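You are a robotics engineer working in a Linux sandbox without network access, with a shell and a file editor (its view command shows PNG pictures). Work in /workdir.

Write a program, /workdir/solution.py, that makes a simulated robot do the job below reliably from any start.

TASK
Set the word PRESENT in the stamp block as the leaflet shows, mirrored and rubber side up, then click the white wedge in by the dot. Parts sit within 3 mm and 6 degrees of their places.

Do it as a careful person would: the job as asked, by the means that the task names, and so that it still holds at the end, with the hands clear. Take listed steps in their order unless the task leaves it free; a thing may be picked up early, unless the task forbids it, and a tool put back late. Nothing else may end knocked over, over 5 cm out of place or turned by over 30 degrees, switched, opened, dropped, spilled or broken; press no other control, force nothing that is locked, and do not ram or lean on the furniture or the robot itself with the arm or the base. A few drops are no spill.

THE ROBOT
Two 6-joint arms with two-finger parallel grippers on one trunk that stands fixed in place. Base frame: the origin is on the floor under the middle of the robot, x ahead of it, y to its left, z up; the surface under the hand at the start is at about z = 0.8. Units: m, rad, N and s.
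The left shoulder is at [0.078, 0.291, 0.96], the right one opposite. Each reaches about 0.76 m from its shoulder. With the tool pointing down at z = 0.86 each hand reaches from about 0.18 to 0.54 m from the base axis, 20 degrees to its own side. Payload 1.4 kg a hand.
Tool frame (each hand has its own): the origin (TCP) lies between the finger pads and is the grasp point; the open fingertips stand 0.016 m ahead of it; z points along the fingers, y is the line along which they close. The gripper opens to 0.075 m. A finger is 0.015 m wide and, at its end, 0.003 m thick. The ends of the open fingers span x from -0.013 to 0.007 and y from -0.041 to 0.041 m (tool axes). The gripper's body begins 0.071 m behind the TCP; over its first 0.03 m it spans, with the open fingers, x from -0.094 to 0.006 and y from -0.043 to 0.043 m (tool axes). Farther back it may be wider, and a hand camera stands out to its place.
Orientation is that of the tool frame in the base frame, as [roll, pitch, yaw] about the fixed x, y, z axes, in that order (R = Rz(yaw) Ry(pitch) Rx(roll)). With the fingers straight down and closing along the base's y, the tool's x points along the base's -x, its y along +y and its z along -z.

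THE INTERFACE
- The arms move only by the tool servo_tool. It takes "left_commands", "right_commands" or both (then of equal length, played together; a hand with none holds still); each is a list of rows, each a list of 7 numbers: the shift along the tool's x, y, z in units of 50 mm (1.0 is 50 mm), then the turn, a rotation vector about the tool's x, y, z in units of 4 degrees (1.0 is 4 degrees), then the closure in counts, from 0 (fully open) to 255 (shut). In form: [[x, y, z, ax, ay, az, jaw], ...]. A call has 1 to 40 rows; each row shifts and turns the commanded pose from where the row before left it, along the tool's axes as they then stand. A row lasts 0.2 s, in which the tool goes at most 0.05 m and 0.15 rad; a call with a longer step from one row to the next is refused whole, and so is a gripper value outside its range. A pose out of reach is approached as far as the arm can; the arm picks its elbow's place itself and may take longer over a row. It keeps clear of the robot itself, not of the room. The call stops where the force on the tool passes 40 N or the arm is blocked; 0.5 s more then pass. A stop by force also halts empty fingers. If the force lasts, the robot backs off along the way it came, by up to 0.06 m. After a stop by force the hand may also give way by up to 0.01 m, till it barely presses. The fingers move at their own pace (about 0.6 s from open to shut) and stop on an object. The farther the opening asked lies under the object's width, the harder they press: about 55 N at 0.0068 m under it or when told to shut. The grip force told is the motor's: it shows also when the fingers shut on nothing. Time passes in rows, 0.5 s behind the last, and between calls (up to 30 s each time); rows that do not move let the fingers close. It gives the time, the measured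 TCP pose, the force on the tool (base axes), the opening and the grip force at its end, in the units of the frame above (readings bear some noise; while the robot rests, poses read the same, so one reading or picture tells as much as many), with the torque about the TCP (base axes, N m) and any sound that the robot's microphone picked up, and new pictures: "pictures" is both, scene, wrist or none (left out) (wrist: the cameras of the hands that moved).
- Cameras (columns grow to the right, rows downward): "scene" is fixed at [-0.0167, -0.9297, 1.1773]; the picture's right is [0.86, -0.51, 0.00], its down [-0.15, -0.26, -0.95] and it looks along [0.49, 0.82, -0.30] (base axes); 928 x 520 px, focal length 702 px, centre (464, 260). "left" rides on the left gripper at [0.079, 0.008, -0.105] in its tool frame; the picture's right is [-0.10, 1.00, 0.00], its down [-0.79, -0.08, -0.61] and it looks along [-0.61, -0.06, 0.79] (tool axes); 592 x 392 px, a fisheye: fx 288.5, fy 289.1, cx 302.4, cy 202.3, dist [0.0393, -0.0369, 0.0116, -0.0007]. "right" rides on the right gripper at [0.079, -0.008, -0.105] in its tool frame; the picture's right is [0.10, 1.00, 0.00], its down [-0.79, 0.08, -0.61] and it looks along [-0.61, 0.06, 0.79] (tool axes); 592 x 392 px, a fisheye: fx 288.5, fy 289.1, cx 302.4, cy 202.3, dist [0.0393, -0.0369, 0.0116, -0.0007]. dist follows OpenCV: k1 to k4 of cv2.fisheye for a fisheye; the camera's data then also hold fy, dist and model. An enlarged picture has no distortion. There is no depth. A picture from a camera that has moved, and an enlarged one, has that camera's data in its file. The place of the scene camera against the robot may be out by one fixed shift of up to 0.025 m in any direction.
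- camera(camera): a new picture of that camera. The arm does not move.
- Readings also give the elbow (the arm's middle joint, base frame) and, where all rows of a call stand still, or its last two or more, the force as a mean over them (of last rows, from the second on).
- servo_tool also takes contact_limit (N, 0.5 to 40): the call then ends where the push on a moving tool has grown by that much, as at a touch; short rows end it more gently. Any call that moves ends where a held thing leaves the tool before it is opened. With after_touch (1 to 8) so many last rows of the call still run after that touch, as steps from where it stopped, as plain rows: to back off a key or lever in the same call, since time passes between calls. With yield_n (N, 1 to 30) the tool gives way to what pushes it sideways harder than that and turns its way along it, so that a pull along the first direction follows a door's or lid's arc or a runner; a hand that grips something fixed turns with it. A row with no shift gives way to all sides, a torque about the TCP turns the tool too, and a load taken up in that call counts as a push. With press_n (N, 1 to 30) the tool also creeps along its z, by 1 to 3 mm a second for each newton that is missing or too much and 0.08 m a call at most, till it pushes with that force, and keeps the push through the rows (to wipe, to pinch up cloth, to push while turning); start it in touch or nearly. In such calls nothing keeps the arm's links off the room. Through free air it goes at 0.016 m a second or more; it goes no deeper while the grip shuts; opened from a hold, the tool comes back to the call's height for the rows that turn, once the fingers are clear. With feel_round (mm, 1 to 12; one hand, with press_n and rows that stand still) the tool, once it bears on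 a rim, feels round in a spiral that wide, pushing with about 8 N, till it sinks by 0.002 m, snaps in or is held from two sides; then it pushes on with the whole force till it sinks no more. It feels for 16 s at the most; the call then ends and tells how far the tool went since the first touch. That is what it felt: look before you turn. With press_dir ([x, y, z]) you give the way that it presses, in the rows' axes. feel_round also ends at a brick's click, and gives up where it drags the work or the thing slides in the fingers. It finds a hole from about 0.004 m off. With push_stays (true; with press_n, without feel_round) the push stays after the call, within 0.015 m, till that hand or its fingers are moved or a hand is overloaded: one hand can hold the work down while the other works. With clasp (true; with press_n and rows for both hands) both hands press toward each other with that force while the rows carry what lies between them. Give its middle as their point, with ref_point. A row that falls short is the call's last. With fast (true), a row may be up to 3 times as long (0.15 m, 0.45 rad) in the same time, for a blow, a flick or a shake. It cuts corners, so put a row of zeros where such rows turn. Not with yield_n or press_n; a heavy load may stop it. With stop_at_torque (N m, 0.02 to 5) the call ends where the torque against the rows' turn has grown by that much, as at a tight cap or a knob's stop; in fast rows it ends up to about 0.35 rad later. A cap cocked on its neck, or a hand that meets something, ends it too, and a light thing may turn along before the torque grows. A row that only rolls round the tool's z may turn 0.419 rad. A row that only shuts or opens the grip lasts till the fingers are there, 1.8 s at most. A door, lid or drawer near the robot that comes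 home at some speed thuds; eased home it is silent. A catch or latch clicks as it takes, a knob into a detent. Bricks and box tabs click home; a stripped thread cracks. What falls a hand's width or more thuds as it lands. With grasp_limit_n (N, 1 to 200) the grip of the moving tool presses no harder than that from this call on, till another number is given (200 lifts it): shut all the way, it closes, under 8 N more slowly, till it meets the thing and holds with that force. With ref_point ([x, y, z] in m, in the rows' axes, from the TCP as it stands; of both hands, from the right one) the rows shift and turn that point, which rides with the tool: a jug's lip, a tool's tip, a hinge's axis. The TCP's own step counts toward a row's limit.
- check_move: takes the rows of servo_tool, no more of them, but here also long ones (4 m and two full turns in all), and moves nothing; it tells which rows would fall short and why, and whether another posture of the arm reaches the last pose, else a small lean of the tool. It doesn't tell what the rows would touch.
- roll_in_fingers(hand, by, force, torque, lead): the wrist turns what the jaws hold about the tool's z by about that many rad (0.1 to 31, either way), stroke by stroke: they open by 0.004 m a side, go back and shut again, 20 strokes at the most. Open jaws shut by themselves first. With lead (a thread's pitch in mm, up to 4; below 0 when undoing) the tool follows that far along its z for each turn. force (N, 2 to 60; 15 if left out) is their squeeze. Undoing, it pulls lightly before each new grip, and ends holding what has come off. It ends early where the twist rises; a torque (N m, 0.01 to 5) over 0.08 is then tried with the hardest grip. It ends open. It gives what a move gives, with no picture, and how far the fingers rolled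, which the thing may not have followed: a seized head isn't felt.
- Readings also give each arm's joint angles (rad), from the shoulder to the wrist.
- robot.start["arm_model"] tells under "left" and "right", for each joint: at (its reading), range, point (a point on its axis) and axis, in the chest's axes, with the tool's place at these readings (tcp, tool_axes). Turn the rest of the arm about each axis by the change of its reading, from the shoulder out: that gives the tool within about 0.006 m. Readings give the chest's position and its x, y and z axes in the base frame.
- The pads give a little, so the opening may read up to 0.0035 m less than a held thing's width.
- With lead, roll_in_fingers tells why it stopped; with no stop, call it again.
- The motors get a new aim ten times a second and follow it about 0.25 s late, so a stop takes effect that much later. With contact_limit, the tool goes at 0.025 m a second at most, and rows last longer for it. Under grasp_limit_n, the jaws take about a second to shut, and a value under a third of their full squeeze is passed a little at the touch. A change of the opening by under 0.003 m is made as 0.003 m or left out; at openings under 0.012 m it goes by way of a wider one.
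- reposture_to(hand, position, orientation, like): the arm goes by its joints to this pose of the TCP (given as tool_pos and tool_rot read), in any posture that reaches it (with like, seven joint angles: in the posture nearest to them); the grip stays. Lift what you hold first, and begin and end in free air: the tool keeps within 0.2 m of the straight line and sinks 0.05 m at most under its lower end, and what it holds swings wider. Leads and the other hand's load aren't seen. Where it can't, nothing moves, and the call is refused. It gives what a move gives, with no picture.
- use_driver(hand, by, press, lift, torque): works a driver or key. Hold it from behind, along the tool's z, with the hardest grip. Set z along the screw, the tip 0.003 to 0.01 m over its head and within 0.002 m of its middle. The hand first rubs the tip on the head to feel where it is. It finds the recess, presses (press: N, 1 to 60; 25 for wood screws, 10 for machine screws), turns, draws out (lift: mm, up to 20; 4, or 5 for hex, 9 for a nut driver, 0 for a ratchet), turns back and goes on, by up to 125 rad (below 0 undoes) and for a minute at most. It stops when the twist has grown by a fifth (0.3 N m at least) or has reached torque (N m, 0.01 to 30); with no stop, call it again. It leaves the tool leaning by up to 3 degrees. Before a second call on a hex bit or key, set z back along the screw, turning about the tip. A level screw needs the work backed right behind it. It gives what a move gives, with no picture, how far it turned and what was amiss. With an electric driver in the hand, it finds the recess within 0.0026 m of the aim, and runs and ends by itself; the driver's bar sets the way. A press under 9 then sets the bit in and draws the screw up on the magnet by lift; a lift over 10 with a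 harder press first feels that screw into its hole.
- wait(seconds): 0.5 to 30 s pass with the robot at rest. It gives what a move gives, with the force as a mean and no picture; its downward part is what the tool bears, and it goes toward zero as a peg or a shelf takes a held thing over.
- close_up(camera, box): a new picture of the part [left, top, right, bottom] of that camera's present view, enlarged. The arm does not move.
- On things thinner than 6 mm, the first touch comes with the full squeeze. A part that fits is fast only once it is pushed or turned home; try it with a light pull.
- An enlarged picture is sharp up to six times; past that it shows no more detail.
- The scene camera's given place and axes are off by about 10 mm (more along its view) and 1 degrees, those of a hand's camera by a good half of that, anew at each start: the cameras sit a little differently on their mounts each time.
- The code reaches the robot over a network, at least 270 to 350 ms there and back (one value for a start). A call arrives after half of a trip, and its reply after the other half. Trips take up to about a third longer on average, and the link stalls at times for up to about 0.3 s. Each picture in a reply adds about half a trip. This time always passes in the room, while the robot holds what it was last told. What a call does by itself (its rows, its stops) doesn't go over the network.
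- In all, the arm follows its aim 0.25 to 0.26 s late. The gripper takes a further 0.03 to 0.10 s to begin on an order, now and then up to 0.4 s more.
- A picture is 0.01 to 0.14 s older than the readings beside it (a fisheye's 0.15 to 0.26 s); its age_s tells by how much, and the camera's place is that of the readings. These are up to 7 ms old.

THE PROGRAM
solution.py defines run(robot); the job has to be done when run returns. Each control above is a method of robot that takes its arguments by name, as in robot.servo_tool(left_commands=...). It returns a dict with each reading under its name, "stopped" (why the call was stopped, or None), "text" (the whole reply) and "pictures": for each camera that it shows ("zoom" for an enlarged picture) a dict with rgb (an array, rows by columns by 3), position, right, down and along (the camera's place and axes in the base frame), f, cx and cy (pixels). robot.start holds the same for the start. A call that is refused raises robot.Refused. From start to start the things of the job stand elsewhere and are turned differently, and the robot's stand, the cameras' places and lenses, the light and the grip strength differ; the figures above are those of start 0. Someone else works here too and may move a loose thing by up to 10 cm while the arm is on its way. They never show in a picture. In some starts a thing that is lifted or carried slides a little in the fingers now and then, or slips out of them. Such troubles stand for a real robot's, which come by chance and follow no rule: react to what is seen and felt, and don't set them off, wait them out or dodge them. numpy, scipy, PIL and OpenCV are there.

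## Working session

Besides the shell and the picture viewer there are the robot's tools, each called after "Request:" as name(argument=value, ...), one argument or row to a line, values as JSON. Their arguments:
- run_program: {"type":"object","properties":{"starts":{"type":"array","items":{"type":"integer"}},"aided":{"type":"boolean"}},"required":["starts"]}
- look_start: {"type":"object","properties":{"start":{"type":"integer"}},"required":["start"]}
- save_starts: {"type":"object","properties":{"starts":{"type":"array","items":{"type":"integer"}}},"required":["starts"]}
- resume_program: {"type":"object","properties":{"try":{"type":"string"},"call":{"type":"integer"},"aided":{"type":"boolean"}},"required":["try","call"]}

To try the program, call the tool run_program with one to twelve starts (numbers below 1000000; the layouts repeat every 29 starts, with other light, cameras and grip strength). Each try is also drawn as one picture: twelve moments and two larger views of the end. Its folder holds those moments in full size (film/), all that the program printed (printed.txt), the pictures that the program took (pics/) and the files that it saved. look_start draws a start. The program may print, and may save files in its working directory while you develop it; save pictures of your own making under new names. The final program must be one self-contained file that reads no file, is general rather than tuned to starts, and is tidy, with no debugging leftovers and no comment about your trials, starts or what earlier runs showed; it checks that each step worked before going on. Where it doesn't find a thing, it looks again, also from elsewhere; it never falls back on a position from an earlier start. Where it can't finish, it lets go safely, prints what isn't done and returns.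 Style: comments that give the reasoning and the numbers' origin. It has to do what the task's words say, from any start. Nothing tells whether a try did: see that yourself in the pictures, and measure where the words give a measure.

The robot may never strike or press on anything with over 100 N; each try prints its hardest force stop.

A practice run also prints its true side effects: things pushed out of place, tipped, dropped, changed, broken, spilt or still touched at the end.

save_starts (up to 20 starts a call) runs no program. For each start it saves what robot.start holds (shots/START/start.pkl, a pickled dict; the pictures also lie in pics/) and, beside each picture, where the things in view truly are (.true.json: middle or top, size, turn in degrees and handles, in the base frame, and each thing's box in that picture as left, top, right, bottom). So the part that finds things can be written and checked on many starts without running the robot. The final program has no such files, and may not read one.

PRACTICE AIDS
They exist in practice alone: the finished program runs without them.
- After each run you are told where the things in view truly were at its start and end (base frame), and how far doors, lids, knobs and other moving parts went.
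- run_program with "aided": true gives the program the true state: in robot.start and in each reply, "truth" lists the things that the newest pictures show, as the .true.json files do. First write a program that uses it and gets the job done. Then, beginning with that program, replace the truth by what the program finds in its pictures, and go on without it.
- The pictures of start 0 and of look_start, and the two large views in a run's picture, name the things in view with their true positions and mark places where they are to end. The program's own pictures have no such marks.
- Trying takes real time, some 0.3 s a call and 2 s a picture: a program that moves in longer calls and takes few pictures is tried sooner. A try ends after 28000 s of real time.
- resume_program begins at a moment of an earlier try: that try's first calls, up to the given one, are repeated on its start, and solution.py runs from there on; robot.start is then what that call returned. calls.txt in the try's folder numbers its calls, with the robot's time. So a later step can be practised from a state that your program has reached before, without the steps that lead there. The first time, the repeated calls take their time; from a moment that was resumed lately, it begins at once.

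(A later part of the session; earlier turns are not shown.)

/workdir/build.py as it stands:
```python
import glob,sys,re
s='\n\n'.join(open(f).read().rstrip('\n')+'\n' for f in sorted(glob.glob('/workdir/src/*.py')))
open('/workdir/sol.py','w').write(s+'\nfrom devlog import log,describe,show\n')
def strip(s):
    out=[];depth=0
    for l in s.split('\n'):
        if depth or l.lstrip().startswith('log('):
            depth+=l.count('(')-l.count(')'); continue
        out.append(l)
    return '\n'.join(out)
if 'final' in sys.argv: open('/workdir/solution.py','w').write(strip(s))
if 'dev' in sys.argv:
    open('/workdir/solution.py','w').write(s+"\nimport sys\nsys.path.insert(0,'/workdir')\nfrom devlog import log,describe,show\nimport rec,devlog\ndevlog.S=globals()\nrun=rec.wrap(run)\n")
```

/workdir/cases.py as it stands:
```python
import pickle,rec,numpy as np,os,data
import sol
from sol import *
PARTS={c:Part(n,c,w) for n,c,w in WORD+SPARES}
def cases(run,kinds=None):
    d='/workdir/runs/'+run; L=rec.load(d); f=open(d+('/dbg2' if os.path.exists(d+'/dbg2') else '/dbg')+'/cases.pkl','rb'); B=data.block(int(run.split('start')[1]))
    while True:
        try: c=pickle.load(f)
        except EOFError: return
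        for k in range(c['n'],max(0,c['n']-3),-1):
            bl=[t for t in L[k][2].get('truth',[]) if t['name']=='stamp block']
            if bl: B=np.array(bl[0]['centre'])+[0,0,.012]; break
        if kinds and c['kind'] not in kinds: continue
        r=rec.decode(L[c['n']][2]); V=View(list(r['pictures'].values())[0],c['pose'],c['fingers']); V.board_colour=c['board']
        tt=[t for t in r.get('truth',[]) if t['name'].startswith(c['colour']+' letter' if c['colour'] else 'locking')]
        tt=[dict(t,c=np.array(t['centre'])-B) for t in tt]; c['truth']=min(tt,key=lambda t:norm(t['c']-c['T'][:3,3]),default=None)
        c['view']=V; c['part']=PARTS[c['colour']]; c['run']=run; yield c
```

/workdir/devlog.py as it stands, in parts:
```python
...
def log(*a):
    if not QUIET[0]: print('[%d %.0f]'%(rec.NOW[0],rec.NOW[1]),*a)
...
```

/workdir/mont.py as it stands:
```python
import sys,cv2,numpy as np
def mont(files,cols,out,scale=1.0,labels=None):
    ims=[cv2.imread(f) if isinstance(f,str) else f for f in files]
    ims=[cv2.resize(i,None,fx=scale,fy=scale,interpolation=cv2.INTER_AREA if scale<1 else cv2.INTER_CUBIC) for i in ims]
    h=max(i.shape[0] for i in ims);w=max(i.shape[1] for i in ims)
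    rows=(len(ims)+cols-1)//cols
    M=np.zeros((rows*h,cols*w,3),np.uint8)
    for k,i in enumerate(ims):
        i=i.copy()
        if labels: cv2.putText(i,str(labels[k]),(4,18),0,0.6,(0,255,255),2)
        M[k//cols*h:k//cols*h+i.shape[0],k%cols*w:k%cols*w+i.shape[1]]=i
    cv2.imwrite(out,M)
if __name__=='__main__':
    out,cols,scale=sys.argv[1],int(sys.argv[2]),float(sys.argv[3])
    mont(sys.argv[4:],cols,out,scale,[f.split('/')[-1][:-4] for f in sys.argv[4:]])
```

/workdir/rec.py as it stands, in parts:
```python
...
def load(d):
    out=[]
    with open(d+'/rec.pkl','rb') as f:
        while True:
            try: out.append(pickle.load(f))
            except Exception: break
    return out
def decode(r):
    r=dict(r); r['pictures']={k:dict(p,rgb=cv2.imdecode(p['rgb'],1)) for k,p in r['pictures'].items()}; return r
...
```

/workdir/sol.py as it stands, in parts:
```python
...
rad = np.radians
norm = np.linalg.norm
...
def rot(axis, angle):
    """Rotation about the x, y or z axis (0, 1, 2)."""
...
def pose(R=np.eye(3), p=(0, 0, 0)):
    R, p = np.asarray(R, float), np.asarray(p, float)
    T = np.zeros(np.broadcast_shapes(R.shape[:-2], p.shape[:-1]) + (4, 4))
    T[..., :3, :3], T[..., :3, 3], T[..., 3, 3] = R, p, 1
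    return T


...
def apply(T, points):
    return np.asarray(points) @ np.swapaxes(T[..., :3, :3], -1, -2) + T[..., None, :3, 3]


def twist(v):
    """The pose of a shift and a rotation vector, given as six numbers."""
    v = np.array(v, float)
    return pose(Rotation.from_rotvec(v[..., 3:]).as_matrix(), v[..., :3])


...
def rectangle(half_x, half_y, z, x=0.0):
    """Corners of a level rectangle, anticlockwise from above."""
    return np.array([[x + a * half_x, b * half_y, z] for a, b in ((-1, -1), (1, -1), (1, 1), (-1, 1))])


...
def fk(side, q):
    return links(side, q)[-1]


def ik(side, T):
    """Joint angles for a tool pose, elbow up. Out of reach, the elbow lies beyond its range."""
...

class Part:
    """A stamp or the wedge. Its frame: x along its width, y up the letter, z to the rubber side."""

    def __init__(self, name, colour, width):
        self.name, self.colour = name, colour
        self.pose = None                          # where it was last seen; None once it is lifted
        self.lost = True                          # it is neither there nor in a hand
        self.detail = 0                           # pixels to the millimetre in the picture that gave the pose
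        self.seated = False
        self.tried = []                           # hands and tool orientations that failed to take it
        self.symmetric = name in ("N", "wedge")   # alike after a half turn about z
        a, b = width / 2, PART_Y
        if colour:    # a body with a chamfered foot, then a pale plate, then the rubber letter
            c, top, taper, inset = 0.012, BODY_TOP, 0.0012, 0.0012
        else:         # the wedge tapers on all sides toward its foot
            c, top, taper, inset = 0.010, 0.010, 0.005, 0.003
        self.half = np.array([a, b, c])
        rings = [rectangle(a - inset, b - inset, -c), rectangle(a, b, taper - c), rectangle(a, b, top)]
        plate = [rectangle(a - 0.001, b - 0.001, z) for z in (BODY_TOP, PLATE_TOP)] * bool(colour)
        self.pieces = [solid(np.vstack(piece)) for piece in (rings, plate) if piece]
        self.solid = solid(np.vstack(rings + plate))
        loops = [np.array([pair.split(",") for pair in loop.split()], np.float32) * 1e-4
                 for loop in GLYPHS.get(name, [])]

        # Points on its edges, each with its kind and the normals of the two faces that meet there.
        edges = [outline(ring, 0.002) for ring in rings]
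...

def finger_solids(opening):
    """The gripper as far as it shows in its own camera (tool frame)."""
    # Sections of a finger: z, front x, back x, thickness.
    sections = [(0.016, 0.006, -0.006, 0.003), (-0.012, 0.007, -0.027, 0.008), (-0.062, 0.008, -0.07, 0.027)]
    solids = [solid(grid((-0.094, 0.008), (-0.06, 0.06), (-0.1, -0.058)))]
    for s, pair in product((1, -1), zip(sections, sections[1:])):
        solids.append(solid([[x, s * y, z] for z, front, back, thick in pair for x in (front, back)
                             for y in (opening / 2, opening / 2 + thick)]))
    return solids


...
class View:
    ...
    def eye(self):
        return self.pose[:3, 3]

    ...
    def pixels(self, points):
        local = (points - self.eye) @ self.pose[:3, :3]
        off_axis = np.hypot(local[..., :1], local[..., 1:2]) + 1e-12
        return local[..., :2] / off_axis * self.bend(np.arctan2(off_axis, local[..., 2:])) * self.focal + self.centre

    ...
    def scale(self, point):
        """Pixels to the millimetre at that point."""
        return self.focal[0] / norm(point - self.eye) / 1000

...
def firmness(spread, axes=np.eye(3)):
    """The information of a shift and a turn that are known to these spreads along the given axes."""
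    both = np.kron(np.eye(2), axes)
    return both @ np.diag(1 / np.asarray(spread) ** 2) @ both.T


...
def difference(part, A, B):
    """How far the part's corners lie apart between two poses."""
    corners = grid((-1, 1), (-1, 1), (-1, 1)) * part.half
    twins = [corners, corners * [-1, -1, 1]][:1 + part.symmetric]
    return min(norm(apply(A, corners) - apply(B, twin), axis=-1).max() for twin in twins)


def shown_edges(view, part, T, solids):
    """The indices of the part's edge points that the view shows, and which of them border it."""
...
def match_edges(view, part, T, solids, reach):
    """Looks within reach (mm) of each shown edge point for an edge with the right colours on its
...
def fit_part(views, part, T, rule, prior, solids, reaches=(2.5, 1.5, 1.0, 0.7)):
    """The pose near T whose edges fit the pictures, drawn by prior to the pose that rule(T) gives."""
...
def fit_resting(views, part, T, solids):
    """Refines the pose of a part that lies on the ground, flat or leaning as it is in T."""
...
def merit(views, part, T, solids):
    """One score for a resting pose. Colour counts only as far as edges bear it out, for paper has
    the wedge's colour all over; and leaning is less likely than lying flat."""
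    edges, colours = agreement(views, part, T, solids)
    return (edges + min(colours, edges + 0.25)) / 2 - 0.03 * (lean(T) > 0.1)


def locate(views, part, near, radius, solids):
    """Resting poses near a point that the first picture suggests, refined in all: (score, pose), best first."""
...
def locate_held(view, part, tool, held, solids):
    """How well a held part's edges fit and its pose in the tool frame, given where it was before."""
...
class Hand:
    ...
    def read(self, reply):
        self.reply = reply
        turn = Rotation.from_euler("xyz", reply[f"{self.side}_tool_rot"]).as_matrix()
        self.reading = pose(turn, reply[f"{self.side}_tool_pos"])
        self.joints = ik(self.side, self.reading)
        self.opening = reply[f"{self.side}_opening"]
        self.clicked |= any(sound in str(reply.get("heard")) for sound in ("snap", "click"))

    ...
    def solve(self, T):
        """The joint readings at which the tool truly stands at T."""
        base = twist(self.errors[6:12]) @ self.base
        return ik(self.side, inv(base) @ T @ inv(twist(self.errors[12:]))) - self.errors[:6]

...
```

```bash
cd /workdir; grep -h -e "pressed" -e "] press " -e "seat wedge" runs/010_start5/log.txt runs/011_start{2,8,20,25}/log.txt | cut -c1-150; cat > y3.py <<'E'
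import rec,numpy as np,sys
from sol import *
np.set_printoptions(precision=3,suppress=True,linewidth=200)
# joint stiffness from force readings: tau vs cmd-q
for run in ('011_start8','011_start14'):
  L=rec.load('runs/'+run); cmd={}; D={'left':[],'right':[]}
  for name,kw,r in L:
    if 'refused' in r: continue
    if name=='reposture_to': cmd[kw['hand']]=pose(Rotation.from_euler('xyz',kw['orientation']).as_matrix(),kw['position'])
    if name=='servo_tool':
        s='left' if 'left_commands' in kw else 'right'
        if 'press_n' in kw or r['stopped'] or 'out of reach' in r['text']: cmd.pop(s,None)
        if s in cmd:
            for row in kw[s+'_commands']: cmd[s]=cmd[s]@twist(np.r_[np.array(row[:3])*.05,rad(np.array(row[3:6])*4)])
            T=pose(Rotation.from_euler('xyz',r[s+'_tool_rot']).as_matrix(),r[s+'_tool_pos']); q=ik(s,T); qc=ik(s,cmd[s])
            J=np.array([np.r_[(fk(s,q+1e-5*e)-T)[:3,3],Rotation.from_matrix(fk(s,q+1e-5*e)[:3,:3]@T[:3,:3].T).as_rotvec()] for e in np.eye(6)])*1e5
            D[s].append((qc-q,J@np.r_[r.get(s+'_mean force',r[s+'_force']),r[s+'_torque']]))
  for s,d in D.items():
    d=np.array(d); print(run,s,len(d))
    for j in range(6):
        a,b=np.polyfit(d[:,0,j],d[:,1,j],1); print('  ',j,'k %.1f off %.2f corr %.2f sd(dq) %.3f'%(a,b,np.corrcoef(d[:,0,j],d[:,1,j])[0,1],d[:,0,j].std()))
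E
python3 y3.py
```

```text
[804 1033] seat wedge 0.84 rival 0.75 (-0.3 -61.0 2.1) yaw -90 tilt 0 ERR [-0.3  1.   0.1] dyaw -0 ttilt 0 
[804 1033] press 0.07228189157651888 right (-0.0 -61.9 27.0) yaw 180 tilt 180
[812 1048] pressed 6 [  2.584 -62.138  12.101] [5.3, 1.8, 8.6] 0.0, 1.0]]
[814 1051] pressed 14 [  2.438 -62.382  10.221] [3.2, 0.6, 12.9] 02, 0.0001, 1.0]]
[816 1055] pressed 22 [  2.214 -61.916   9.338] [3.7, -0.1, 21.8] 03, 0.0001, 1.0]]
[818 1059] pressed 30 [  1.012 -61.819   6.959] [-0.3, -0.2, 27.4] 05, 0.0001, 1.0]]
[823 1063] seat wedge 0.77 rival 0.74 (0.2 -61.0 1.0) yaw -90 tilt 0 ERR [0.2 1.  1. ] dyaw 0 ttilt 0 
[710 1143] seat wedge 0.83 rival 0.74 (-0.1 -61.6 2.4) yaw -89 tilt 0 ERR [-1.1  0.4  0.4] dyaw -0 ttilt 0 
[710 1143] press 0.41674988693300824 right (0.0 -61.9 27.0) yaw -45 tilt 180
[715 1154] pressed 14 [  0.519 -61.207  10.168] [0.3, 2.5, 12.5] snap
[719 1158] seat wedge 0.81 rival 0.81 (-0.4 -61.8 0.7) yaw -90 tilt 0 ERR [-0.4  0.2  0.7] dyaw -1 ttilt 0 
[358 571] seat wedge 0.79 rival 0.77 (-0.5 -61.4 2.6) yaw 90 tilt 0 ERR [-0.5 -0.4  0.6] dyaw 1 ttilt 0 
[358 571] press 0.2036101378690431 right (-0.0 -61.9 27.0) yaw 150 tilt 180
[363 584] pressed 14 [  0.155 -61.583  10.419] [2.5, 1.0, 12.1] snap
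[367 588] seat wedge 0.75 rival 0.74 (-0.1 -61.2 1.6) yaw 89 tilt 0 ERR [-0.1  0.8  1.6] dyaw 0 ttilt 0 
[602 1054] seat wedge 0.76 rival 0.72 (-0.1 -62.2 3.1) yaw -90 tilt 0 ERR [-0.1 -1.2  1.1] dyaw 1 ttilt 0 
[602 1054] press 0.31010562928627944 right (-0.0 -61.9 27.0) yaw 135 tilt 180
[607 1068] pressed 14 [  0.418 -61.401   9.909] [3.3, 1.1, 11.7] None
[608 1071] pressed 22 [  0.357 -60.809   7.891] [-0.2, -2.6, 19.5] snap
[612 1075] seat wedge 0.71 rival 0.68 (0.1 -60.8 1.3) yaw -91 tilt 0 ERR [0.1 0.2 1.3] dyaw 0 ttilt 0 
[540 858] seat wedge 0.79 rival 0.73 (-0.2 -62.1 3.0) yaw -90 tilt 0 ERR [-0.2 -1.1  1. ] dyaw 0 ttilt 0 
[540 858] press 0.3214805809258424 right (-1.4 -61.9 26.9) yaw 180 tilt 175
[546 871] pressed 14 [  2.367 -60.049  10.36 ] [5.1, 1.7, 11.7] None
[547 875] pressed 22 [  3.608 -60.868   7.522] [-3.0, -0.5, 17.3] snap
[551 878] seat wedge 0.77 rival 0.76 (0.0 -60.3 1.0) yaw -90 tilt 0 ERR [0.  1.7 1. ] dyaw 0 ttilt 0 
011_start8 left 34
   0 k -32.1 off 0.03 corr -0.54 sd(dq) 0.004
   1 k -10.4 off -0.27 corr -0.18 sd(dq) 0.016
   2 k -82.0 off -0.06 corr -0.83 sd(dq) 0.011
   3 k 19.9 off -0.04 corr 0.32 sd(dq) 0.013
   4 k -4.4 off -0.04 corr -0.38 sd(dq) 0.009
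   5 k -3.4 off 0.04 corr -0.26 sd(dq) 0.007
011_start8 right 134
   0 k -31.4 off -0.01 corr -0.53 sd(dq) 0.005
   1 k -3.1 off 0.01 corr -0.08 sd(dq) 0.014
   2 k -42.3 off 0.11 corr -0.62 sd(dq) 0.012
   3 k 9.7 off 0.23 corr 0.17 sd(dq) 0.011
   4 k 0.4 off -0.00 corr 0.03 sd(dq) 0.009
   5 k -2.7 off 0.02 corr -0.21 sd(dq) 0.007
011_start14 left 112
   0 k -23.7 off 0.07 corr -0.43 sd(dq) 0.005
   1 k -6.0 off 0.02 corr -0.20 sd(dq) 0.018
   2 k -28.7 off -0.10 corr -0.51 sd(dq) 0.014
   3 k 9.9 off -0.00 corr 0.19 sd(dq) 0.012
   4 k -4.5 off -0.02 corr -0.31 sd(dq) 0.008
   5 k -0.6 off -0.01 corr -0.04 sd(dq) 0.007
011_start14 right 92
   0 k -33.4 off -0.07 corr -0.44 sd(dq) 0.004
   1 k -7.8 off -0.08 corr -0.18 sd(dq) 0.015
   2 k -43.1 off -0.02 corr -0.52 sd(dq) 0.011
   3 k 16.0 off 0.01 corr 0.29 sd(dq) 0.013
   4 k -0.7 off -0.01 corr -0.06 sd(dq) 0.009
   5 k -0.0 off 0.00 corr -0.00 sd(dq) 0.006
```

```bash
cd /workdir; grep -n -A14 "424 688\] press" runs/011_start14/log.txt | cut -c1-150;  grep -n -A10 "445 730\] press" runs/011_start14/log.txt | cut -c1-150; python3 - <<'E'
import rec,numpy as np,cv2
from mont import mont
L=rec.load('runs/011_start14'); ims=[]
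for k in (426,428,434,447,449,454):
    p=list(rec.decode(L[k][2])['pictures'].values())[0]; ims.append(np.ascontiguousarray(p['rgb'][150:350,200:400,::-1]))
mont(ims,3,'m1.png',2.6,'426 428 434 447 449 454'.split())
E
```

```text
512:[424 688] press 0.6289964392037446 right (-1.2 -61.2 26.9) yaw -30 tilt 175
513-[425 694]   follow [  0.   6. -21.  14.   0.  -1.] [-1. -5. -4.  4. -1. -2.] True True
514-[426 694]   place right share 0.94  [-1.2 -0.2 -0.5  3.   6.3 -2.6]
515-[427 696]   follow [-1.  6. -6.  7.  5.  2.] [-1. -6. -2.  2. -1. -2.] True True
516-[428 696]   place right share 0.95  [ 0.1 -0.4 -1.1  2.8  4.   2.1]
517-[428 696]   settle [-1.1 -0.8 -2.4]
518-[428 696]   settle [-1.1 -0.8 -2.4]
519-[429 700] pressed 14 [  0.805 -62.97   10.392] [-0.3, 4.4, 11.3] None
520-[430 703] pressed 22 [  2.114 -62.619   8.409] [-4.4, 1.6, 20.5] None
521-[431 706] pressed 30 [  3.293 -62.075   6.266] [-10.9, -1.5, 25.9] None
522-[432 708]   follow [  -1.    5.  139. -146.    1.   -4.] [-1. -7. -1.  1. -1. -3.] True False
523-[434 710]   place right share 0.84  [ 2.9 -1.1  2.8 -0.9 -1.5  1.2]
524-[435 710] seat wedge 0.73 rival 0.73 (-0.4 -61.5 0.6) yaw -90 tilt 0 ERR [-0.4 -0.5  0.6] dyaw 177 ttilt 0 
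525-[437 717]   follow [ -4.   8. -29.  18.   2.  -3.] [-1. -7. -1.  1. -1. -3.] True True
526-[438 717]   place right share 0.70  [-1.7 -2.3 -0.6 -3.9 -1.3  5.1]
534:[445 730] press 0.6755269939103623 right (-1.2 -61.2 26.9) yaw -30 tilt 175
535-[446 738]   follow [ 0.  4.  3.  6. -0. -2.] [-1. -4. -3. -0. -1. -2.] True True
536-[447 738]   place right share 0.90  [-1.  -0.6 -0.3  0.2  2.1 -5. ]
537-[448 740]   follow [ 0. -3. -3.  1. -0. -2.] [-1. -5. -4. -1. -1. -2.] True True
538-[449 740]   place right share 0.88  [ 0.2 -0.8 -0.9  2.4  1.1  0.6]
539-[449 740]   settle [-0.3  0.3  1.3]
540-[449 740]   settle [-0.3  0.3  1.3]
541-[450 744] pressed 14 [  2.16  -61.314  10.392] [0.9, 2.8, 11.3] None
542-[451] ODD None {'heard': 'snap'}
543-[451 747] pressed 22 [  2.693 -61.817   7.842] [-4.9, 0.7, 20.0] snap
544-[452 749]   follow [  -6.   17.  117. -126.   12.  -15.] [-1. -4. -3. -2. -1. -2.] True False
```

View /workdir/m1.png

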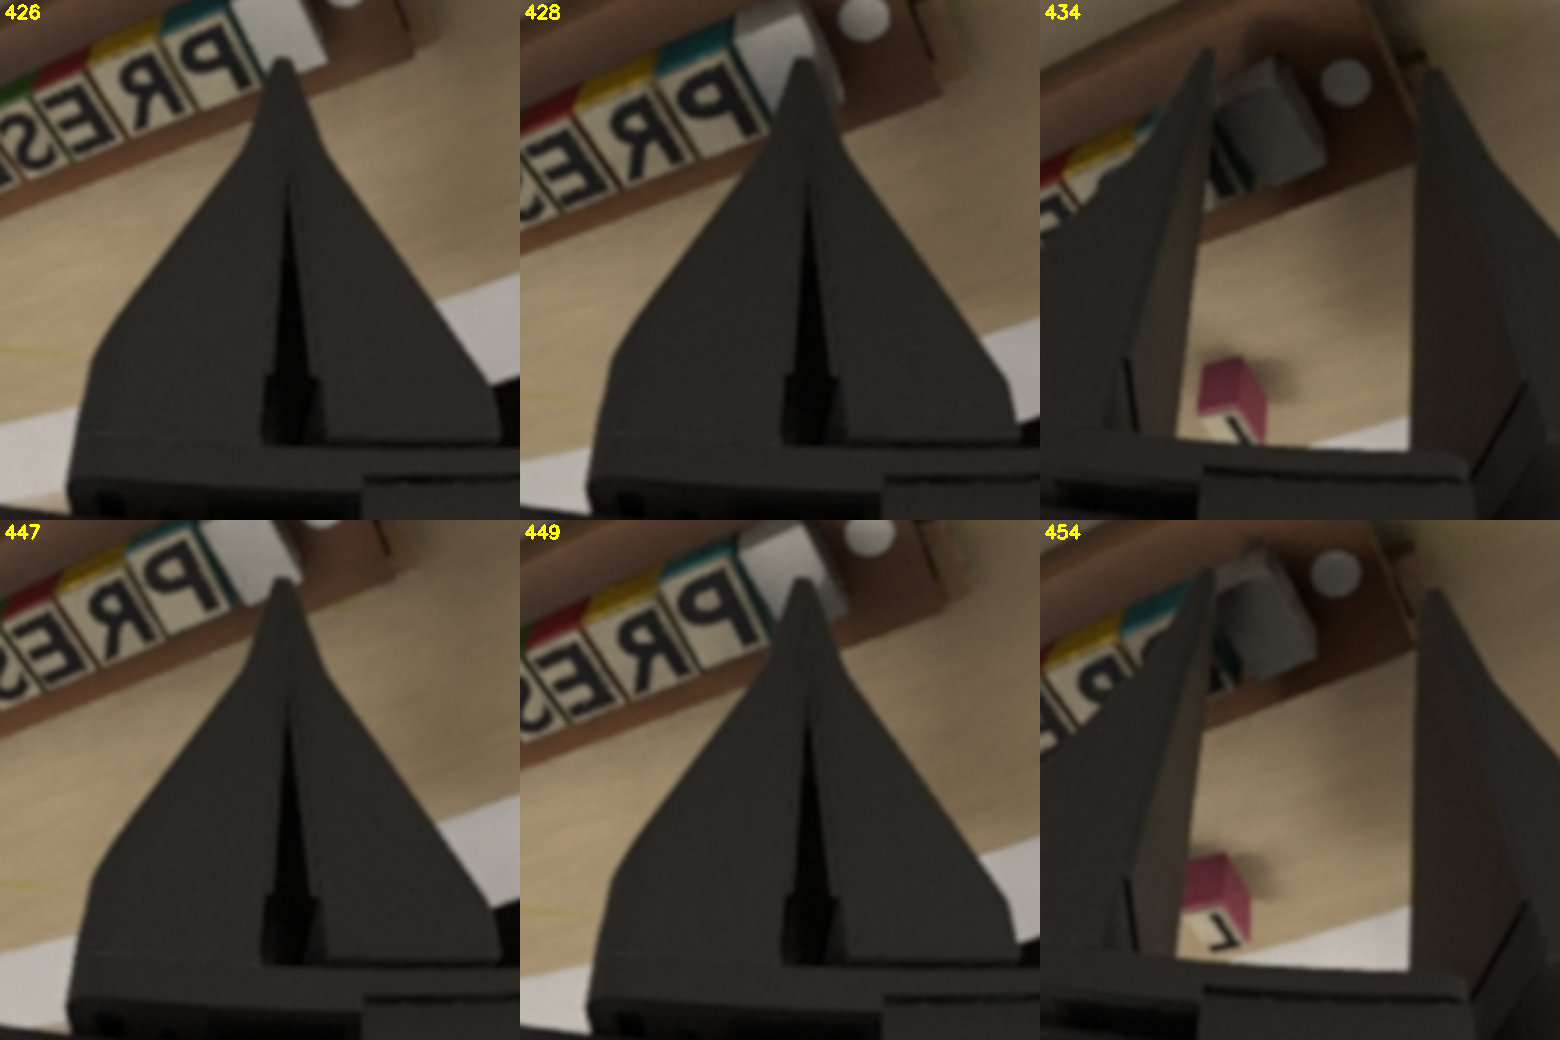

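```bash
cd /workdir; cat > y4.py <<'E'
import rec,numpy as np,sys
from sol import *
from scipy.optimize import least_squares
np.set_printoptions(precision=3,suppress=True,linewidth=200)
def jac(s,q):
    T=fk(s,q); return np.array([np.r_[(fk(s,q+1e-5*e)-T)[:3,3],Rotation.from_matrix(fk(s,q+1e-5*e)[:3,:3]@T[:3,:3].T).as_rotvec()] for e in np.eye(6)]).T*1e5
D=[]
for run in ('010_start5','011_start2','011_start8','011_start14','011_start20','011_start25'):
  L=rec.load('runs/'+run); prev=None
  for i,(name,kw,r) in enumerate(L):
    if name=='servo_tool':
        s='left' if 'left_commands' in kw else 'right'
        T=pose(Rotation.from_euler('xyz',r[s+'_tool_rot']).as_matrix(),r[s+'_tool_pos'])
        if 'press_n' in kw: D.append((run,kw['press_n'],s,prev,T,np.r_[r[s+'_force'],r[s+'_torque']]))
        else: prev=T
def res(x,show=False):
    K=np.exp(x[:6]); out=[]
    for (run,n,s,T0,T,W),d in zip(D,x[6:]):
        q=ik(s,T); qc=ik(s,T0@pose(p=(0,0,d))); J=jac(s,q)
        Wp=-np.linalg.solve(J.T,K*(qc-q)); out.append((Wp-W)*[1,1,1,10,10,10])
        if show: print(run,n,'%.0f'%(d*1e3),W,Wp)
    return np.r_[np.concatenate(out),(x[6+[k for k,d in enumerate(D) if d[1]==30][-1]]-.048)*3000]
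o=least_squares(res,np.r_[np.log([80,80,80,10,10,10]),[.02]*len(D)]); print(np.exp(o.x[:6])); res(o.x,True)
for K in (np.exp(o.x[:6]),np.array([80,80,80,10,10,10.]),np.array([80,80,80,40,10,10.])):
  print(K)
  for run,n,s,T0,T,W in D:
    if n==14:
        J=jac(s,ik(s,T0)); C=J@np.diag(1/K)@J.T; print('  ',run,(C@[0,0,-1,0,0,0])*1e3,T0[:3,2])
E
python3 y4.py
```

```text
[41.208 25.421 11.165 10.067  0.    11.009]
010_start5 6 16 [ 5.3   1.8   8.6  -0.07  0.01 -0.02] [ 0.897  0.286  1.443 -0.113  0.317  0.006]
010_start5 14 39 [ 3.2   0.6  12.9  -0.11  0.09  0.  ] [ 0.007  0.007  4.348 -0.173  0.421 -0.007]
010_start5 22 61 [ 3.7  -0.1  21.8  -0.12  0.14 -0.02] [-0.241  0.007  7.526 -0.317  0.738 -0.016]
010_start5 30 161 [-0.3  -0.2  27.4  -0.09  0.16 -0.04] [-8.981 -2.399 21.909 -0.45   0.457 -0.135]
011_start2 14 27 [ 0.3   2.5  12.5   0.12  0.06  0.01] [-0.613  0.544  2.187 -0.148  0.238 -0.076]
011_start8 14 32 [ 2.5   1.   12.1  -0.12  0.01  0.02] [ 0.149 -0.458  2.698 -0.168  0.305 -0.023]
011_start14 14 43 [-0.3   4.4  11.3  -0.05  0.23  0.03] [-2.233 -0.072  4.192 -0.3    0.316 -0.149]
011_start14 22 118 [-4.4   1.6  20.5   0.    0.4   0.02] [-8.902 -4.172 12.723 -0.2    0.568 -0.026]
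011_start14 30 50 [-10.9   -1.5   25.9   -0.08   0.49   0.04] [-7.371 -5.539  2.546  1.122 -1.143  0.472]
011_start14 14 45 [ 0.9   2.8  11.3   0.02  0.25 -0.03] [-1.827 -0.378  4.011 -0.242  0.346 -0.105]
011_start14 22 134 [-4.9   0.7  20.    0.06  0.38  0.02] [-9.857 -5.181 14.302 -0.197  0.678  0.013]
011_start20 14 42 [ 3.3   1.1  11.7  -0.14  0.06  0.01] [-0.517 -0.52   4.169 -0.292  0.315 -0.047]
011_start20 22 74 [-0.2  -2.6  19.5  -0.17  0.05 -0.03] [-2.062 -1.763  8.022 -0.44   0.397 -0.07 ]
011_start25 14 37 [ 5.1   1.7  11.7  -0.09  0.17 -0.04] [-0.269  0.283  3.807 -0.269  0.467 -0.05 ]
011_start25 22 97 [-3.   -0.5  17.3  -0.12  0.25 -0.01] [-5.842 -1.613 10.212 -0.274  0.245 -0.142]
[41.208 25.421 11.165 10.067  0.    11.009]
   010_start5 [ 4.923e+112 -1.678e+113 -1.146e+112 -1.007e+114 -2.971e+113  2.186e+112] [-0.016 -0.018 -1.   ]
   011_start2 [-3.245e+113  6.295e+113 -1.897e+113  3.799e+114  1.956e+114 -8.941e+111] [ 0.004 -0.013 -1.   ]
   011_start8 [ 2.325e+113 -4.794e+113 -1.059e+113 -2.873e+114 -1.395e+114  5.455e+111] [ 0.005 -0.015 -1.   ]
   011_start14 [-6.858e+113  6.521e+113 -3.612e+113  3.977e+114  4.343e+114  2.889e+113] [ 0.115 -0.039 -0.993]
   011_start14 [-6.846e+113  6.557e+113 -3.627e+113  3.988e+114  4.348e+114  3.325e+113] [ 0.121 -0.035 -0.992]
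   011_start20 [ 2.657e+113 -5.793e+113 -1.520e+113 -3.470e+114 -1.608e+114  6.027e+112] [-0.011 -0.014 -1.   ]
   011_start25 [ 2.579e+112 -6.395e+112 -1.773e+111 -3.810e+113 -1.523e+113 -4.779e+112] [ 0.131 -0.017 -0.991]
[80. 80. 80. 10. 10. 10.]
   010_start5 [ 0.014 -0.182 -2.709 -1.839  2.374 -0.059] [-0.016 -0.018 -1.   ]
   011_start2 [-1.836 -0.117 -3.667 -0.687 11.035  0.015] [ 0.004 -0.013 -1.   ]
   011_start8 [-0.289 -0.754 -3.193 -5.473  3.678 -0.041] [ 0.005 -0.015 -1.   ]
   011_start14 [-1.943 -0.668 -4.355 -4.366 12.302  0.185] [ 0.115 -0.039 -0.993]
   011_start14 [-1.955 -0.677 -4.416 -4.541 12.492  0.205] [ 0.121 -0.035 -0.992]
   011_start20 [-0.44  -0.932 -3.222 -6.296  4.135 -0.015] [-0.011 -0.014 -1.   ]
   011_start25 [-0.827 -0.404 -3.384 -3.144  6.745 -0.138] [ 0.131 -0.017 -0.991]
[80. 80. 80. 40. 10. 10.]
   010_start5 [-0.794 -0.42  -2.544 -2.835  5.748 -0.059] [-0.016 -0.018 -1.   ]
   011_start2 [-1.651 -0.022 -3.657 -0.292 10.267  0.015] [ 0.004 -0.013 -1.   ]
   011_start8 [-0.708 -0.957 -3.143 -6.318  5.418 -0.041] [ 0.005 -0.015 -1.   ]
   011_start14 [-1.706 -0.409 -4.325 -3.259 11.288  0.185] [ 0.115 -0.039 -0.993]
   011_start14 [-1.694 -0.393 -4.379 -3.323 11.375  0.205] [ 0.121 -0.035 -0.992]
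   011_start20 [-0.755 -1.078 -3.195 -6.903  5.446 -0.015] [-0.011 -0.014 -1.   ]
   011_start25 [-1.05  -0.493 -3.372 -3.509  7.656 -0.138] [ 0.131 -0.017 -0.991]/workdir/y4.py:17: RuntimeWarning: overflow encountered in exp
  K=np.exp(x[:6]); out=[]
```

```bash
cd /workdir; cat > y5.py <<'E'
import cases,pickle,sys,glob
out=[]
for d in sorted(glob.glob('runs/011_*'))+['runs/010_start5']:
    seen=[]
    for c in cases.cases(d[5:]):
        if c['name']!='wedge': continue
        if c['kind']=='inspect' and any(abs(c['pose']-p).max()<.03 for p in seen): continue
        if c['kind']=='inspect': seen.append(c['pose'])
        c['view'].rgb=c['view'].rgb.astype('uint8'); c.pop('part'); out.append(c)
    print(d,len(out))
pickle.dump(out,open('/tmp/wedge.pkl','wb'))
E
python3 y5.py; cat > y6.py <<'E'
import pickle,numpy as np,cv2
from sol import *
from mont import mont
def load():
    C=pickle.load(open('/tmp/wedge.pkl','rb'))
    for c in C: c['view'].rgb=c['view'].rgb.astype(np.float32)
    return C
def draw(V,part,T,size=.02,px=400):
    c=V.pixels(T[None,:3,3])[0]; r=V.scale(T[:3,3])*size*1e3; k=px/2/r
    im=cv2.warpAffine(V.rgb,np.array([[k,0,px/2-k*c[0]],[0,k,px/2-k*c[1]]]),(px,px),flags=cv2.INTER_CUBIC).clip(0,255).astype(np.uint8)[:,:,::-1].copy()
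    for u in V.pixels(apply(T,part.edges[shown_edges(V,part,T,[])[0],:3])): cv2.circle(im,tuple(int(a*16) for a in (u-c)*k+px/2),14,(255,0,255),-1,cv2.LINE_AA,4)
    return im
if __name__=='__main__':
    C=[c for c in load() if c['kind']=='inspect']; W=Part('wedge',None,.014); print(len(C))
    mont([draw(c['view'],W,c['T'],px=200) for c in C],9,'m1.png',1,['%d %s:%d'%(k,c['run'][9:],c['n']) for k,c in enumerate(C)])
E
python3 y6.py
```

```text
runs/011_start0 8
runs/011_start1 8
runs/011_start12 28
runs/011_start14 66
runs/011_start18 95
runs/011_start2 168
runs/011_start20 207
runs/011_start21 212
runs/011_start25 258
runs/011_start3 262
runs/011_start7 265
runs/011_start8 279
runs/010_start5 294
105
```

View /workdir/m1.png

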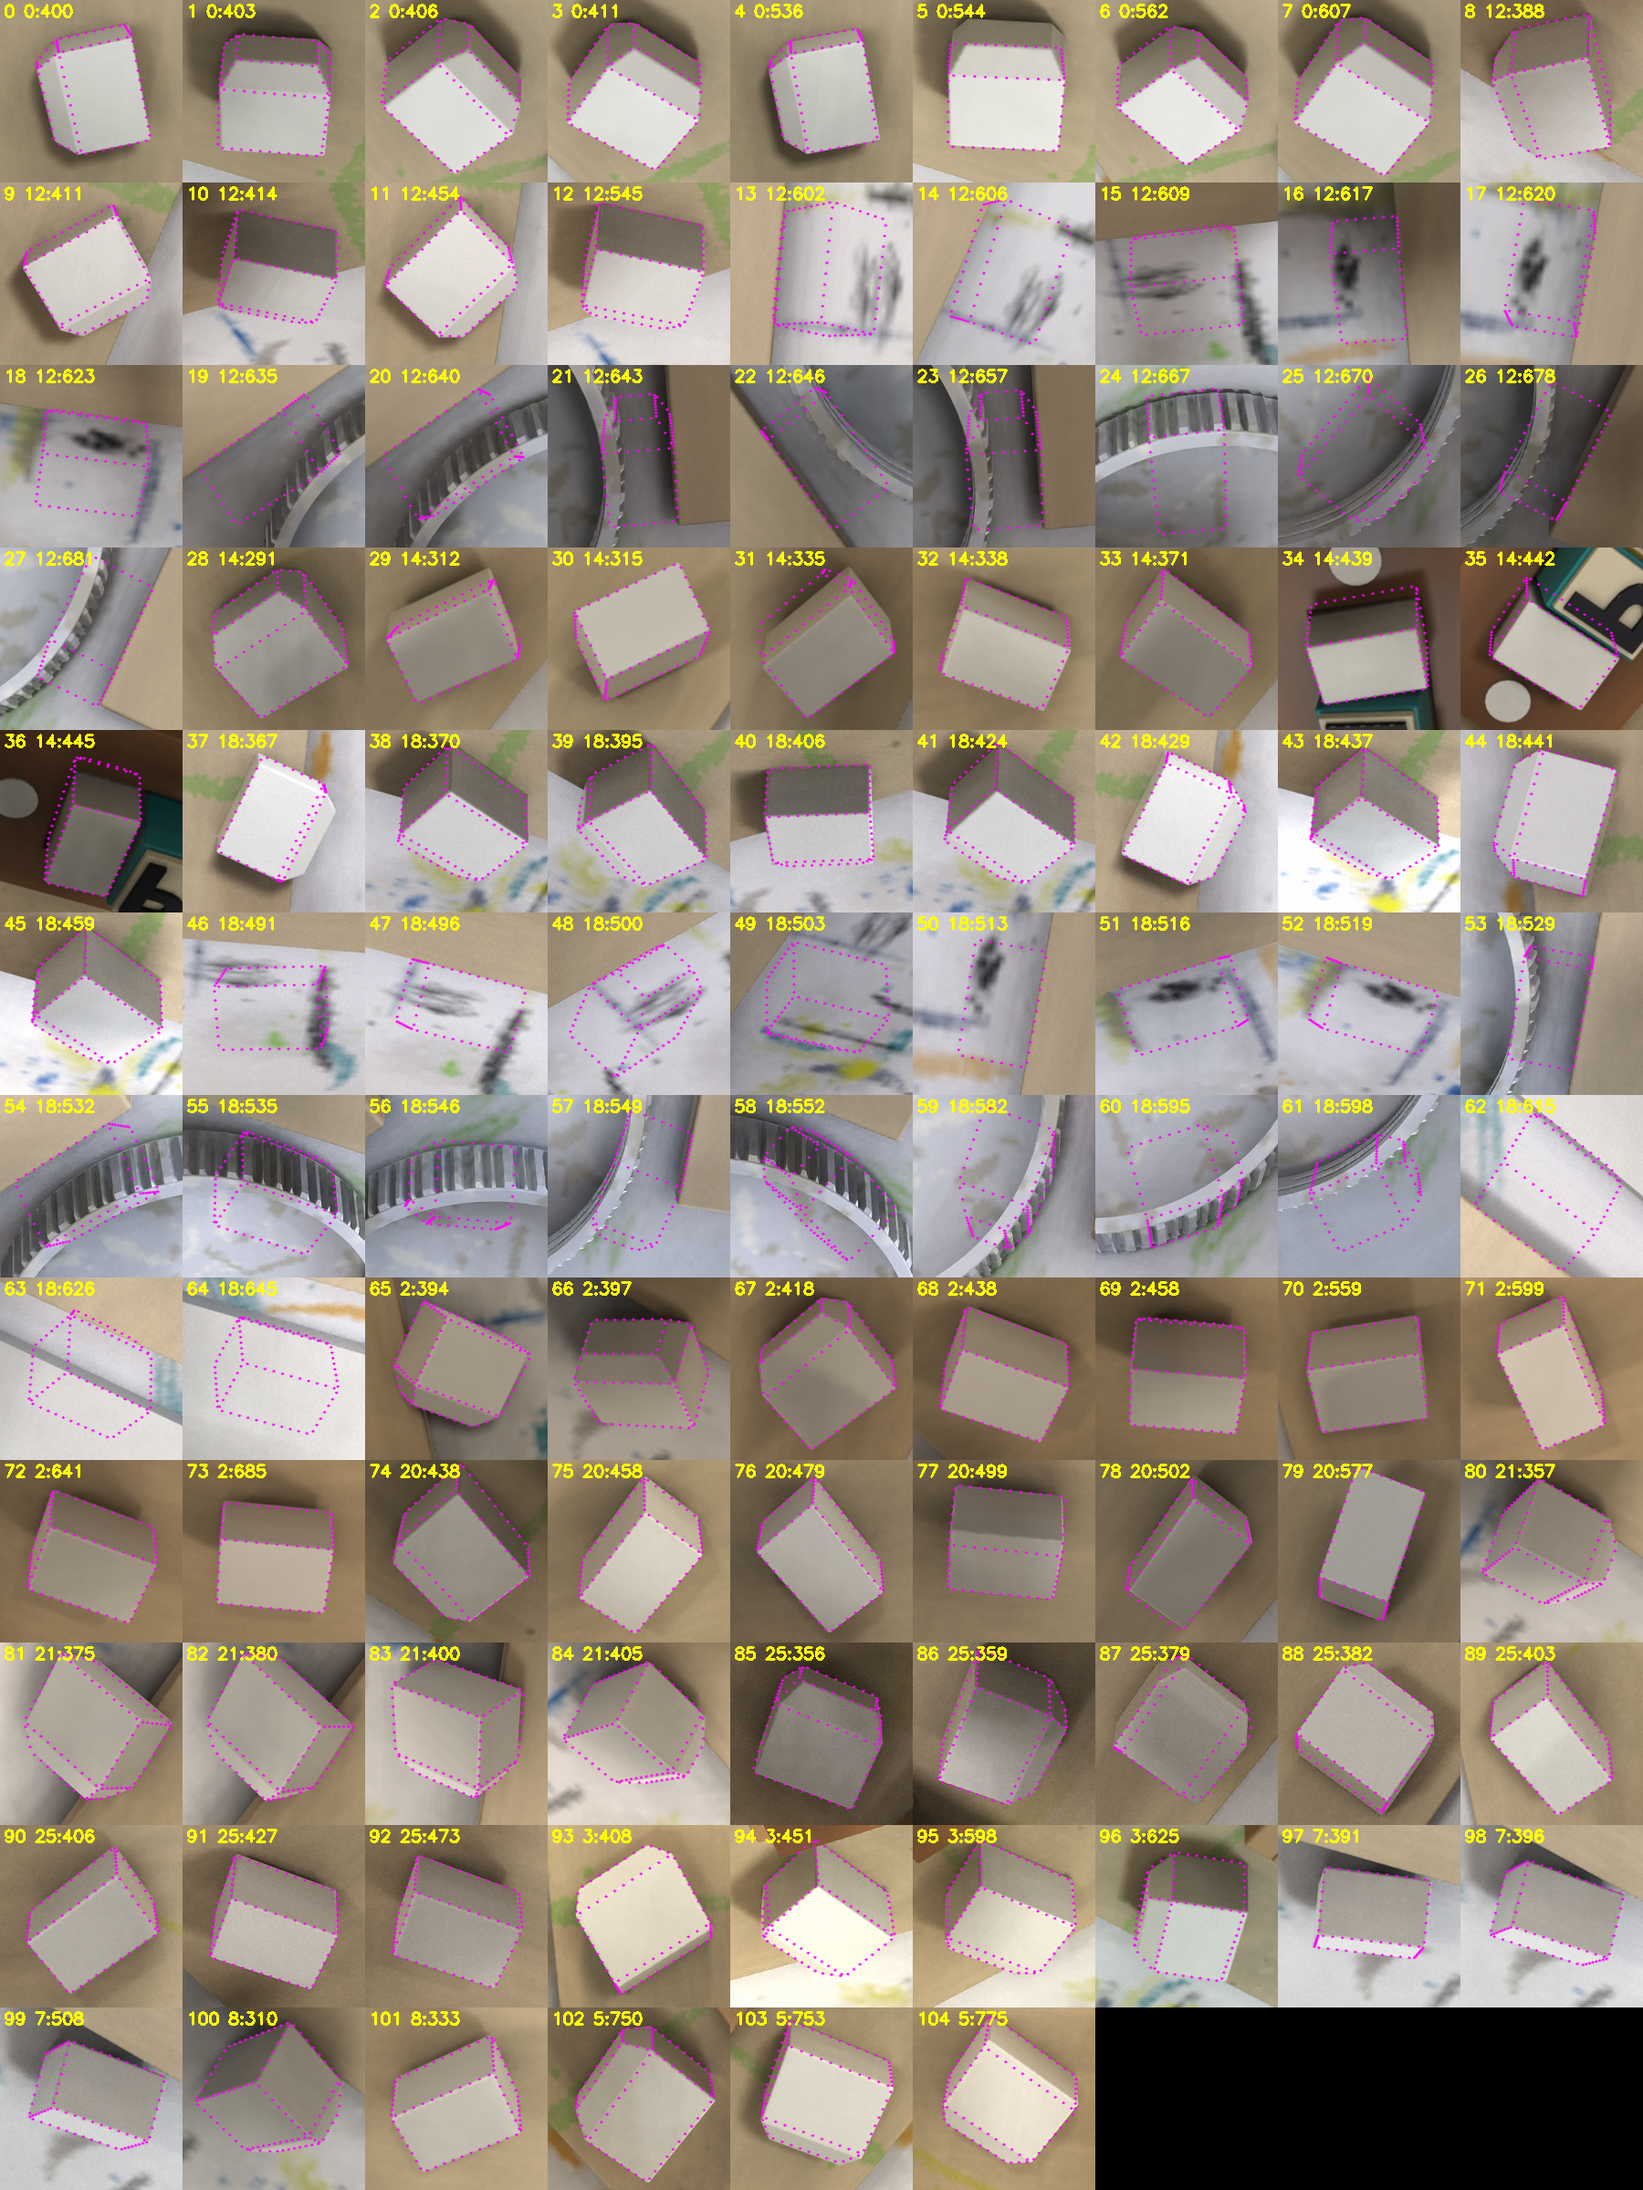

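```bash
cd /workdir; cat > y7.py <<'E'
import y6,sol,numpy as np,re,inspect
from sol import *
src=open('src/2_things.py').read(); src=src[src.index('class Part:'):src.index('def finger_solids')]
def make(taper,ix,iy,a=.007,b=.011,c=.010):
    s=src.replace("c, top, taper, inset = 0.010, 0.010, 0.005, 0.003","c, top, taper, inset = %r, %r, %r, %r; a=%r; b=%r"%(c,c,taper,ix,a,b)).replace("rectangle(a - inset, b - inset, -c)","rectangle(a - inset, b - %r, -c)"%iy)
    d=dict(vars(sol)); exec(s,d); return d['Part']('wedge',None,.014)
C=[c for c in y6.load() if c['kind']=='inspect']
C=[C[k] for k in (0,1,2,3,4,6,7,9,10,11,12,28,42,44,65,66,67,74,80,81,83,85,86,87,88,93,96,98,99,100,102,103,104)]
def ev(*g,**k):
    W=make(*g,**k); tot=[]
    for c in C:
        V=c['view']; T=c['T']
        T=fit_part([V],W,T,lambda _:T,firmness((.002,.002,.002,.05,.05,.1)),[],(1.5,1,.7,.7))
        off,_,cl,w=match_edges(V,W,T,[],1.0); tot.append((cl*np.exp(-.5*(off/.2)**2)).mean())
    return np.mean(tot)
for t in (.0035,.004,.0045,.005):
    print(t,[('%.3f'%ev(t,i,i)) for i in (.002,.0025,.003,.0035)])
E
python3 y7.py
```

```text
0.0035 ['0.606', '0.614', '0.598', '0.569']
0.004 ['0.666', '0.695', '0.671', '0.630']
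0.0045 ['0.613', '0.653', '0.683', '0.633']
0.005 ['0.589', '0.615', '0.616', '0.577']
```

```bash
cd /workdir; sed -i '/^for t in/,$d' y7.py; cat >> y7.py <<'E'
for g in ((.004,.0025,.0025),(.004,.0028,.0025),(.004,.0025,.0028),(.004,.0022,.0025),(.004,.0025,.0022),(.0042,.0026,.0026),(.0038,.0025,.0025)): print(g,'%.3f'%ev(*g))
for k in (dict(a=.0068),dict(a=.0072),dict(b=.0108),dict(b=.0112),dict(c=.0098),dict(c=.0102)): print(k,'%.3f'%ev(.004,.0025,.0025,**k))
E
python3 y7.py
```

```text
(0.004, 0.0025, 0.0025) 0.695
(0.004, 0.0028, 0.0025) 0.683
(0.004, 0.0025, 0.0028) 0.701
(0.004, 0.0022, 0.0025) 0.694
(0.004, 0.0025, 0.0022) 0.667
(0.0042, 0.0026, 0.0026) 0.700
(0.0038, 0.0025, 0.0025) 0.667
{'a': 0.0068} 0.691
{'a': 0.0072} 0.674
{'b': 0.0108} 0.712
{'b': 0.0112} 0.639
{'c': 0.0098} 0.640
{'c': 0.0102} 0.673
```

```bash
cd /workdir; sed -i 's/c, top, taper, inset = 0.010, 0.010, 0.005, 0.003/c, top, taper, inset = 0.010, 0.010, 0.004, 0.0025/' src/2_things.py; python3 build.py; cat > y8.py <<'E'
import y6,sol,numpy as np,sys,pickle,os
from multiprocessing import Pool
from sol import *
from mont import mont
np.set_printoptions(precision=2,suppress=True,linewidth=200)
ALL=y6.load(); W=Part('wedge',None,.014)
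INS=[c for c in ALL if c['kind']=='inspect']; HELD=[c for c in ALL if c['kind']=='check_load']
FALSE=[*range(13,28),*range(46,65)]
def tilt(T): return np.degrees(np.arccos(T[2,2].clip(-1,1)))
def ins(k):
    c=INS[k]; V=c['view']; S=c['solids']
    found=locate([V],W,c['T'][:3,3]+[.003,-.002,0],14,S)
    for axis in range(3):
        T=fit_resting([V],W,found[0][1]@pose(rot(axis,np.pi)),S); found.append((merit([V],W,T,S),T))
    found.sort(key=lambda p:-p[0]); return found
def held(a):
    k,slip=a; c=HELD[k]; V=c['view']
    if REFH[k] is None: return None
    h=twist(np.array(slip)*[1e-3,1e-3,1e-3,1,np.pi/180,1])@REFH[k]
    s,h2=locate_held(V,W,c['tool'],h,c['solids']); return s,h2
REF=pickle.load(open('wedge_ref.pkl','rb')) if os.path.exists('wedge_ref.pkl') else None
REFH=pickle.load(open('wedge_refh.pkl','rb')) if os.path.exists('wedge_refh.pkl') else None
if __name__=='__main__':
  with Pool(2) as P:
    if 'i' in sys.argv:
        R=P.map(ins,range(len(INS))); pickle.dump(R,open('/tmp/ins.pkl','wb'))
        print('false',np.sort([R[k][0][0] for k in FALSE]))
        good=[]; bad=[]
        for k,f in enumerate(R):
            if k in FALSE: continue
            s,T=f[0]; rival=max((o for o,A in f if difference(W,A,T)>.005),default=0); t=INS[k]['truth']
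            ok=difference(W,T,REF[k])<.004 if REF else (t and norm(T[:3,3]-t['c'])<.004 and abs(tilt(T)-t['tilt'])<8)
            (good if ok else bad).append((k,s,s-rival))
        print('true',np.sort([g[1] for g in good])); print('margins',np.sort([g[2] for g in good])); print('bad',['%d %.2f %.2f'%b for b in bad])
        print('low',['%d %.2f %.2f'%b for b in sorted(good,key=lambda g:g[1])[:6]])
    if 'h' in sys.argv:
        ks=range(0,len(HELD),2)
        for slip in ((0,0,0,0,0,0),(.7,0,-.7,0,2,0),(2,0,-2,0,-12,0),(-3,0,-2,0,10,0)):
            R=P.map(held,[(k,slip) for k in ks]); E=[(k,r[0],difference(W,r[1],REFH[k])*1e3) for k,r in zip(ks,R) if r]
            print(slip,'score min %.2f med %.2f'%(min(e[1] for e in E),np.median([e[1] for e in E])),'err med %.1f'%np.median([e[2] for e in E]),len(E),['%d %.2f %.0f'%e for e in E if e[2]>2][:14],sum(e[2]>2 for e in E))
E
time python3 y8.py i
```

```text
false [0.41 0.46 0.46 0.49 0.53 0.55 0.57 0.57 0.57 0.57 0.59 0.59 0.6  0.6  0.6  0.61 0.61 0.63 0.63 0.63 0.64 0.65 0.66 0.67 0.67 0.67 0.67 0.68 0.68 0.69 0.69 0.69 0.69 0.7 ]
true [0.66 0.66 0.69 0.73 0.73 0.75 0.75 0.75 0.75 0.76 0.76 0.77 0.77 0.77 0.78 0.78 0.78 0.78 0.78 0.78 0.78 0.78 0.78 0.78 0.78 0.79 0.79 0.79 0.79 0.79 0.79 0.8  0.8  0.8  0.8  0.81 0.81 0.81 0.81
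 0.82 0.83 0.83 0.83 0.83 0.83 0.83 0.83 0.84 0.84 0.84 0.84 0.84 0.84 0.84 0.85 0.85 0.85 0.85 0.85 0.85 0.86 0.87]
margins [0.   0.   0.01 0.01 0.01 0.02 0.03 0.03 0.04 0.04 0.04 0.04 0.05 0.05 0.06 0.06 0.06 0.06 0.07 0.07 0.07 0.07 0.08 0.08 0.08 0.09 0.09 0.09 0.09 0.09 0.1  0.1  0.1  0.1  0.11 0.11 0.11 0.12 0.12
 0.12 0.12 0.13 0.13 0.13 0.14 0.14 0.14 0.14 0.14 0.15 0.15 0.15 0.16 0.16 0.16 0.17 0.18 0.18 0.18 0.18 0.18 0.2 ]
bad ['5 0.74 0.04', '9 0.76 0.04', '11 0.75 0.02', '29 0.70 0.01', '35 0.79 0.04', '36 0.69 0.01', '41 0.64 0.02', '66 0.78 0.01', '87 0.68 0.02']
low ['12 0.66 0.00', '31 0.66 0.04', '33 0.69 0.02', '78 0.73 0.01', '45 0.73 0.12', '100 0.75 0.10']
real	0m25.306s
user	0m44.553s
sys	0m1.981s
```

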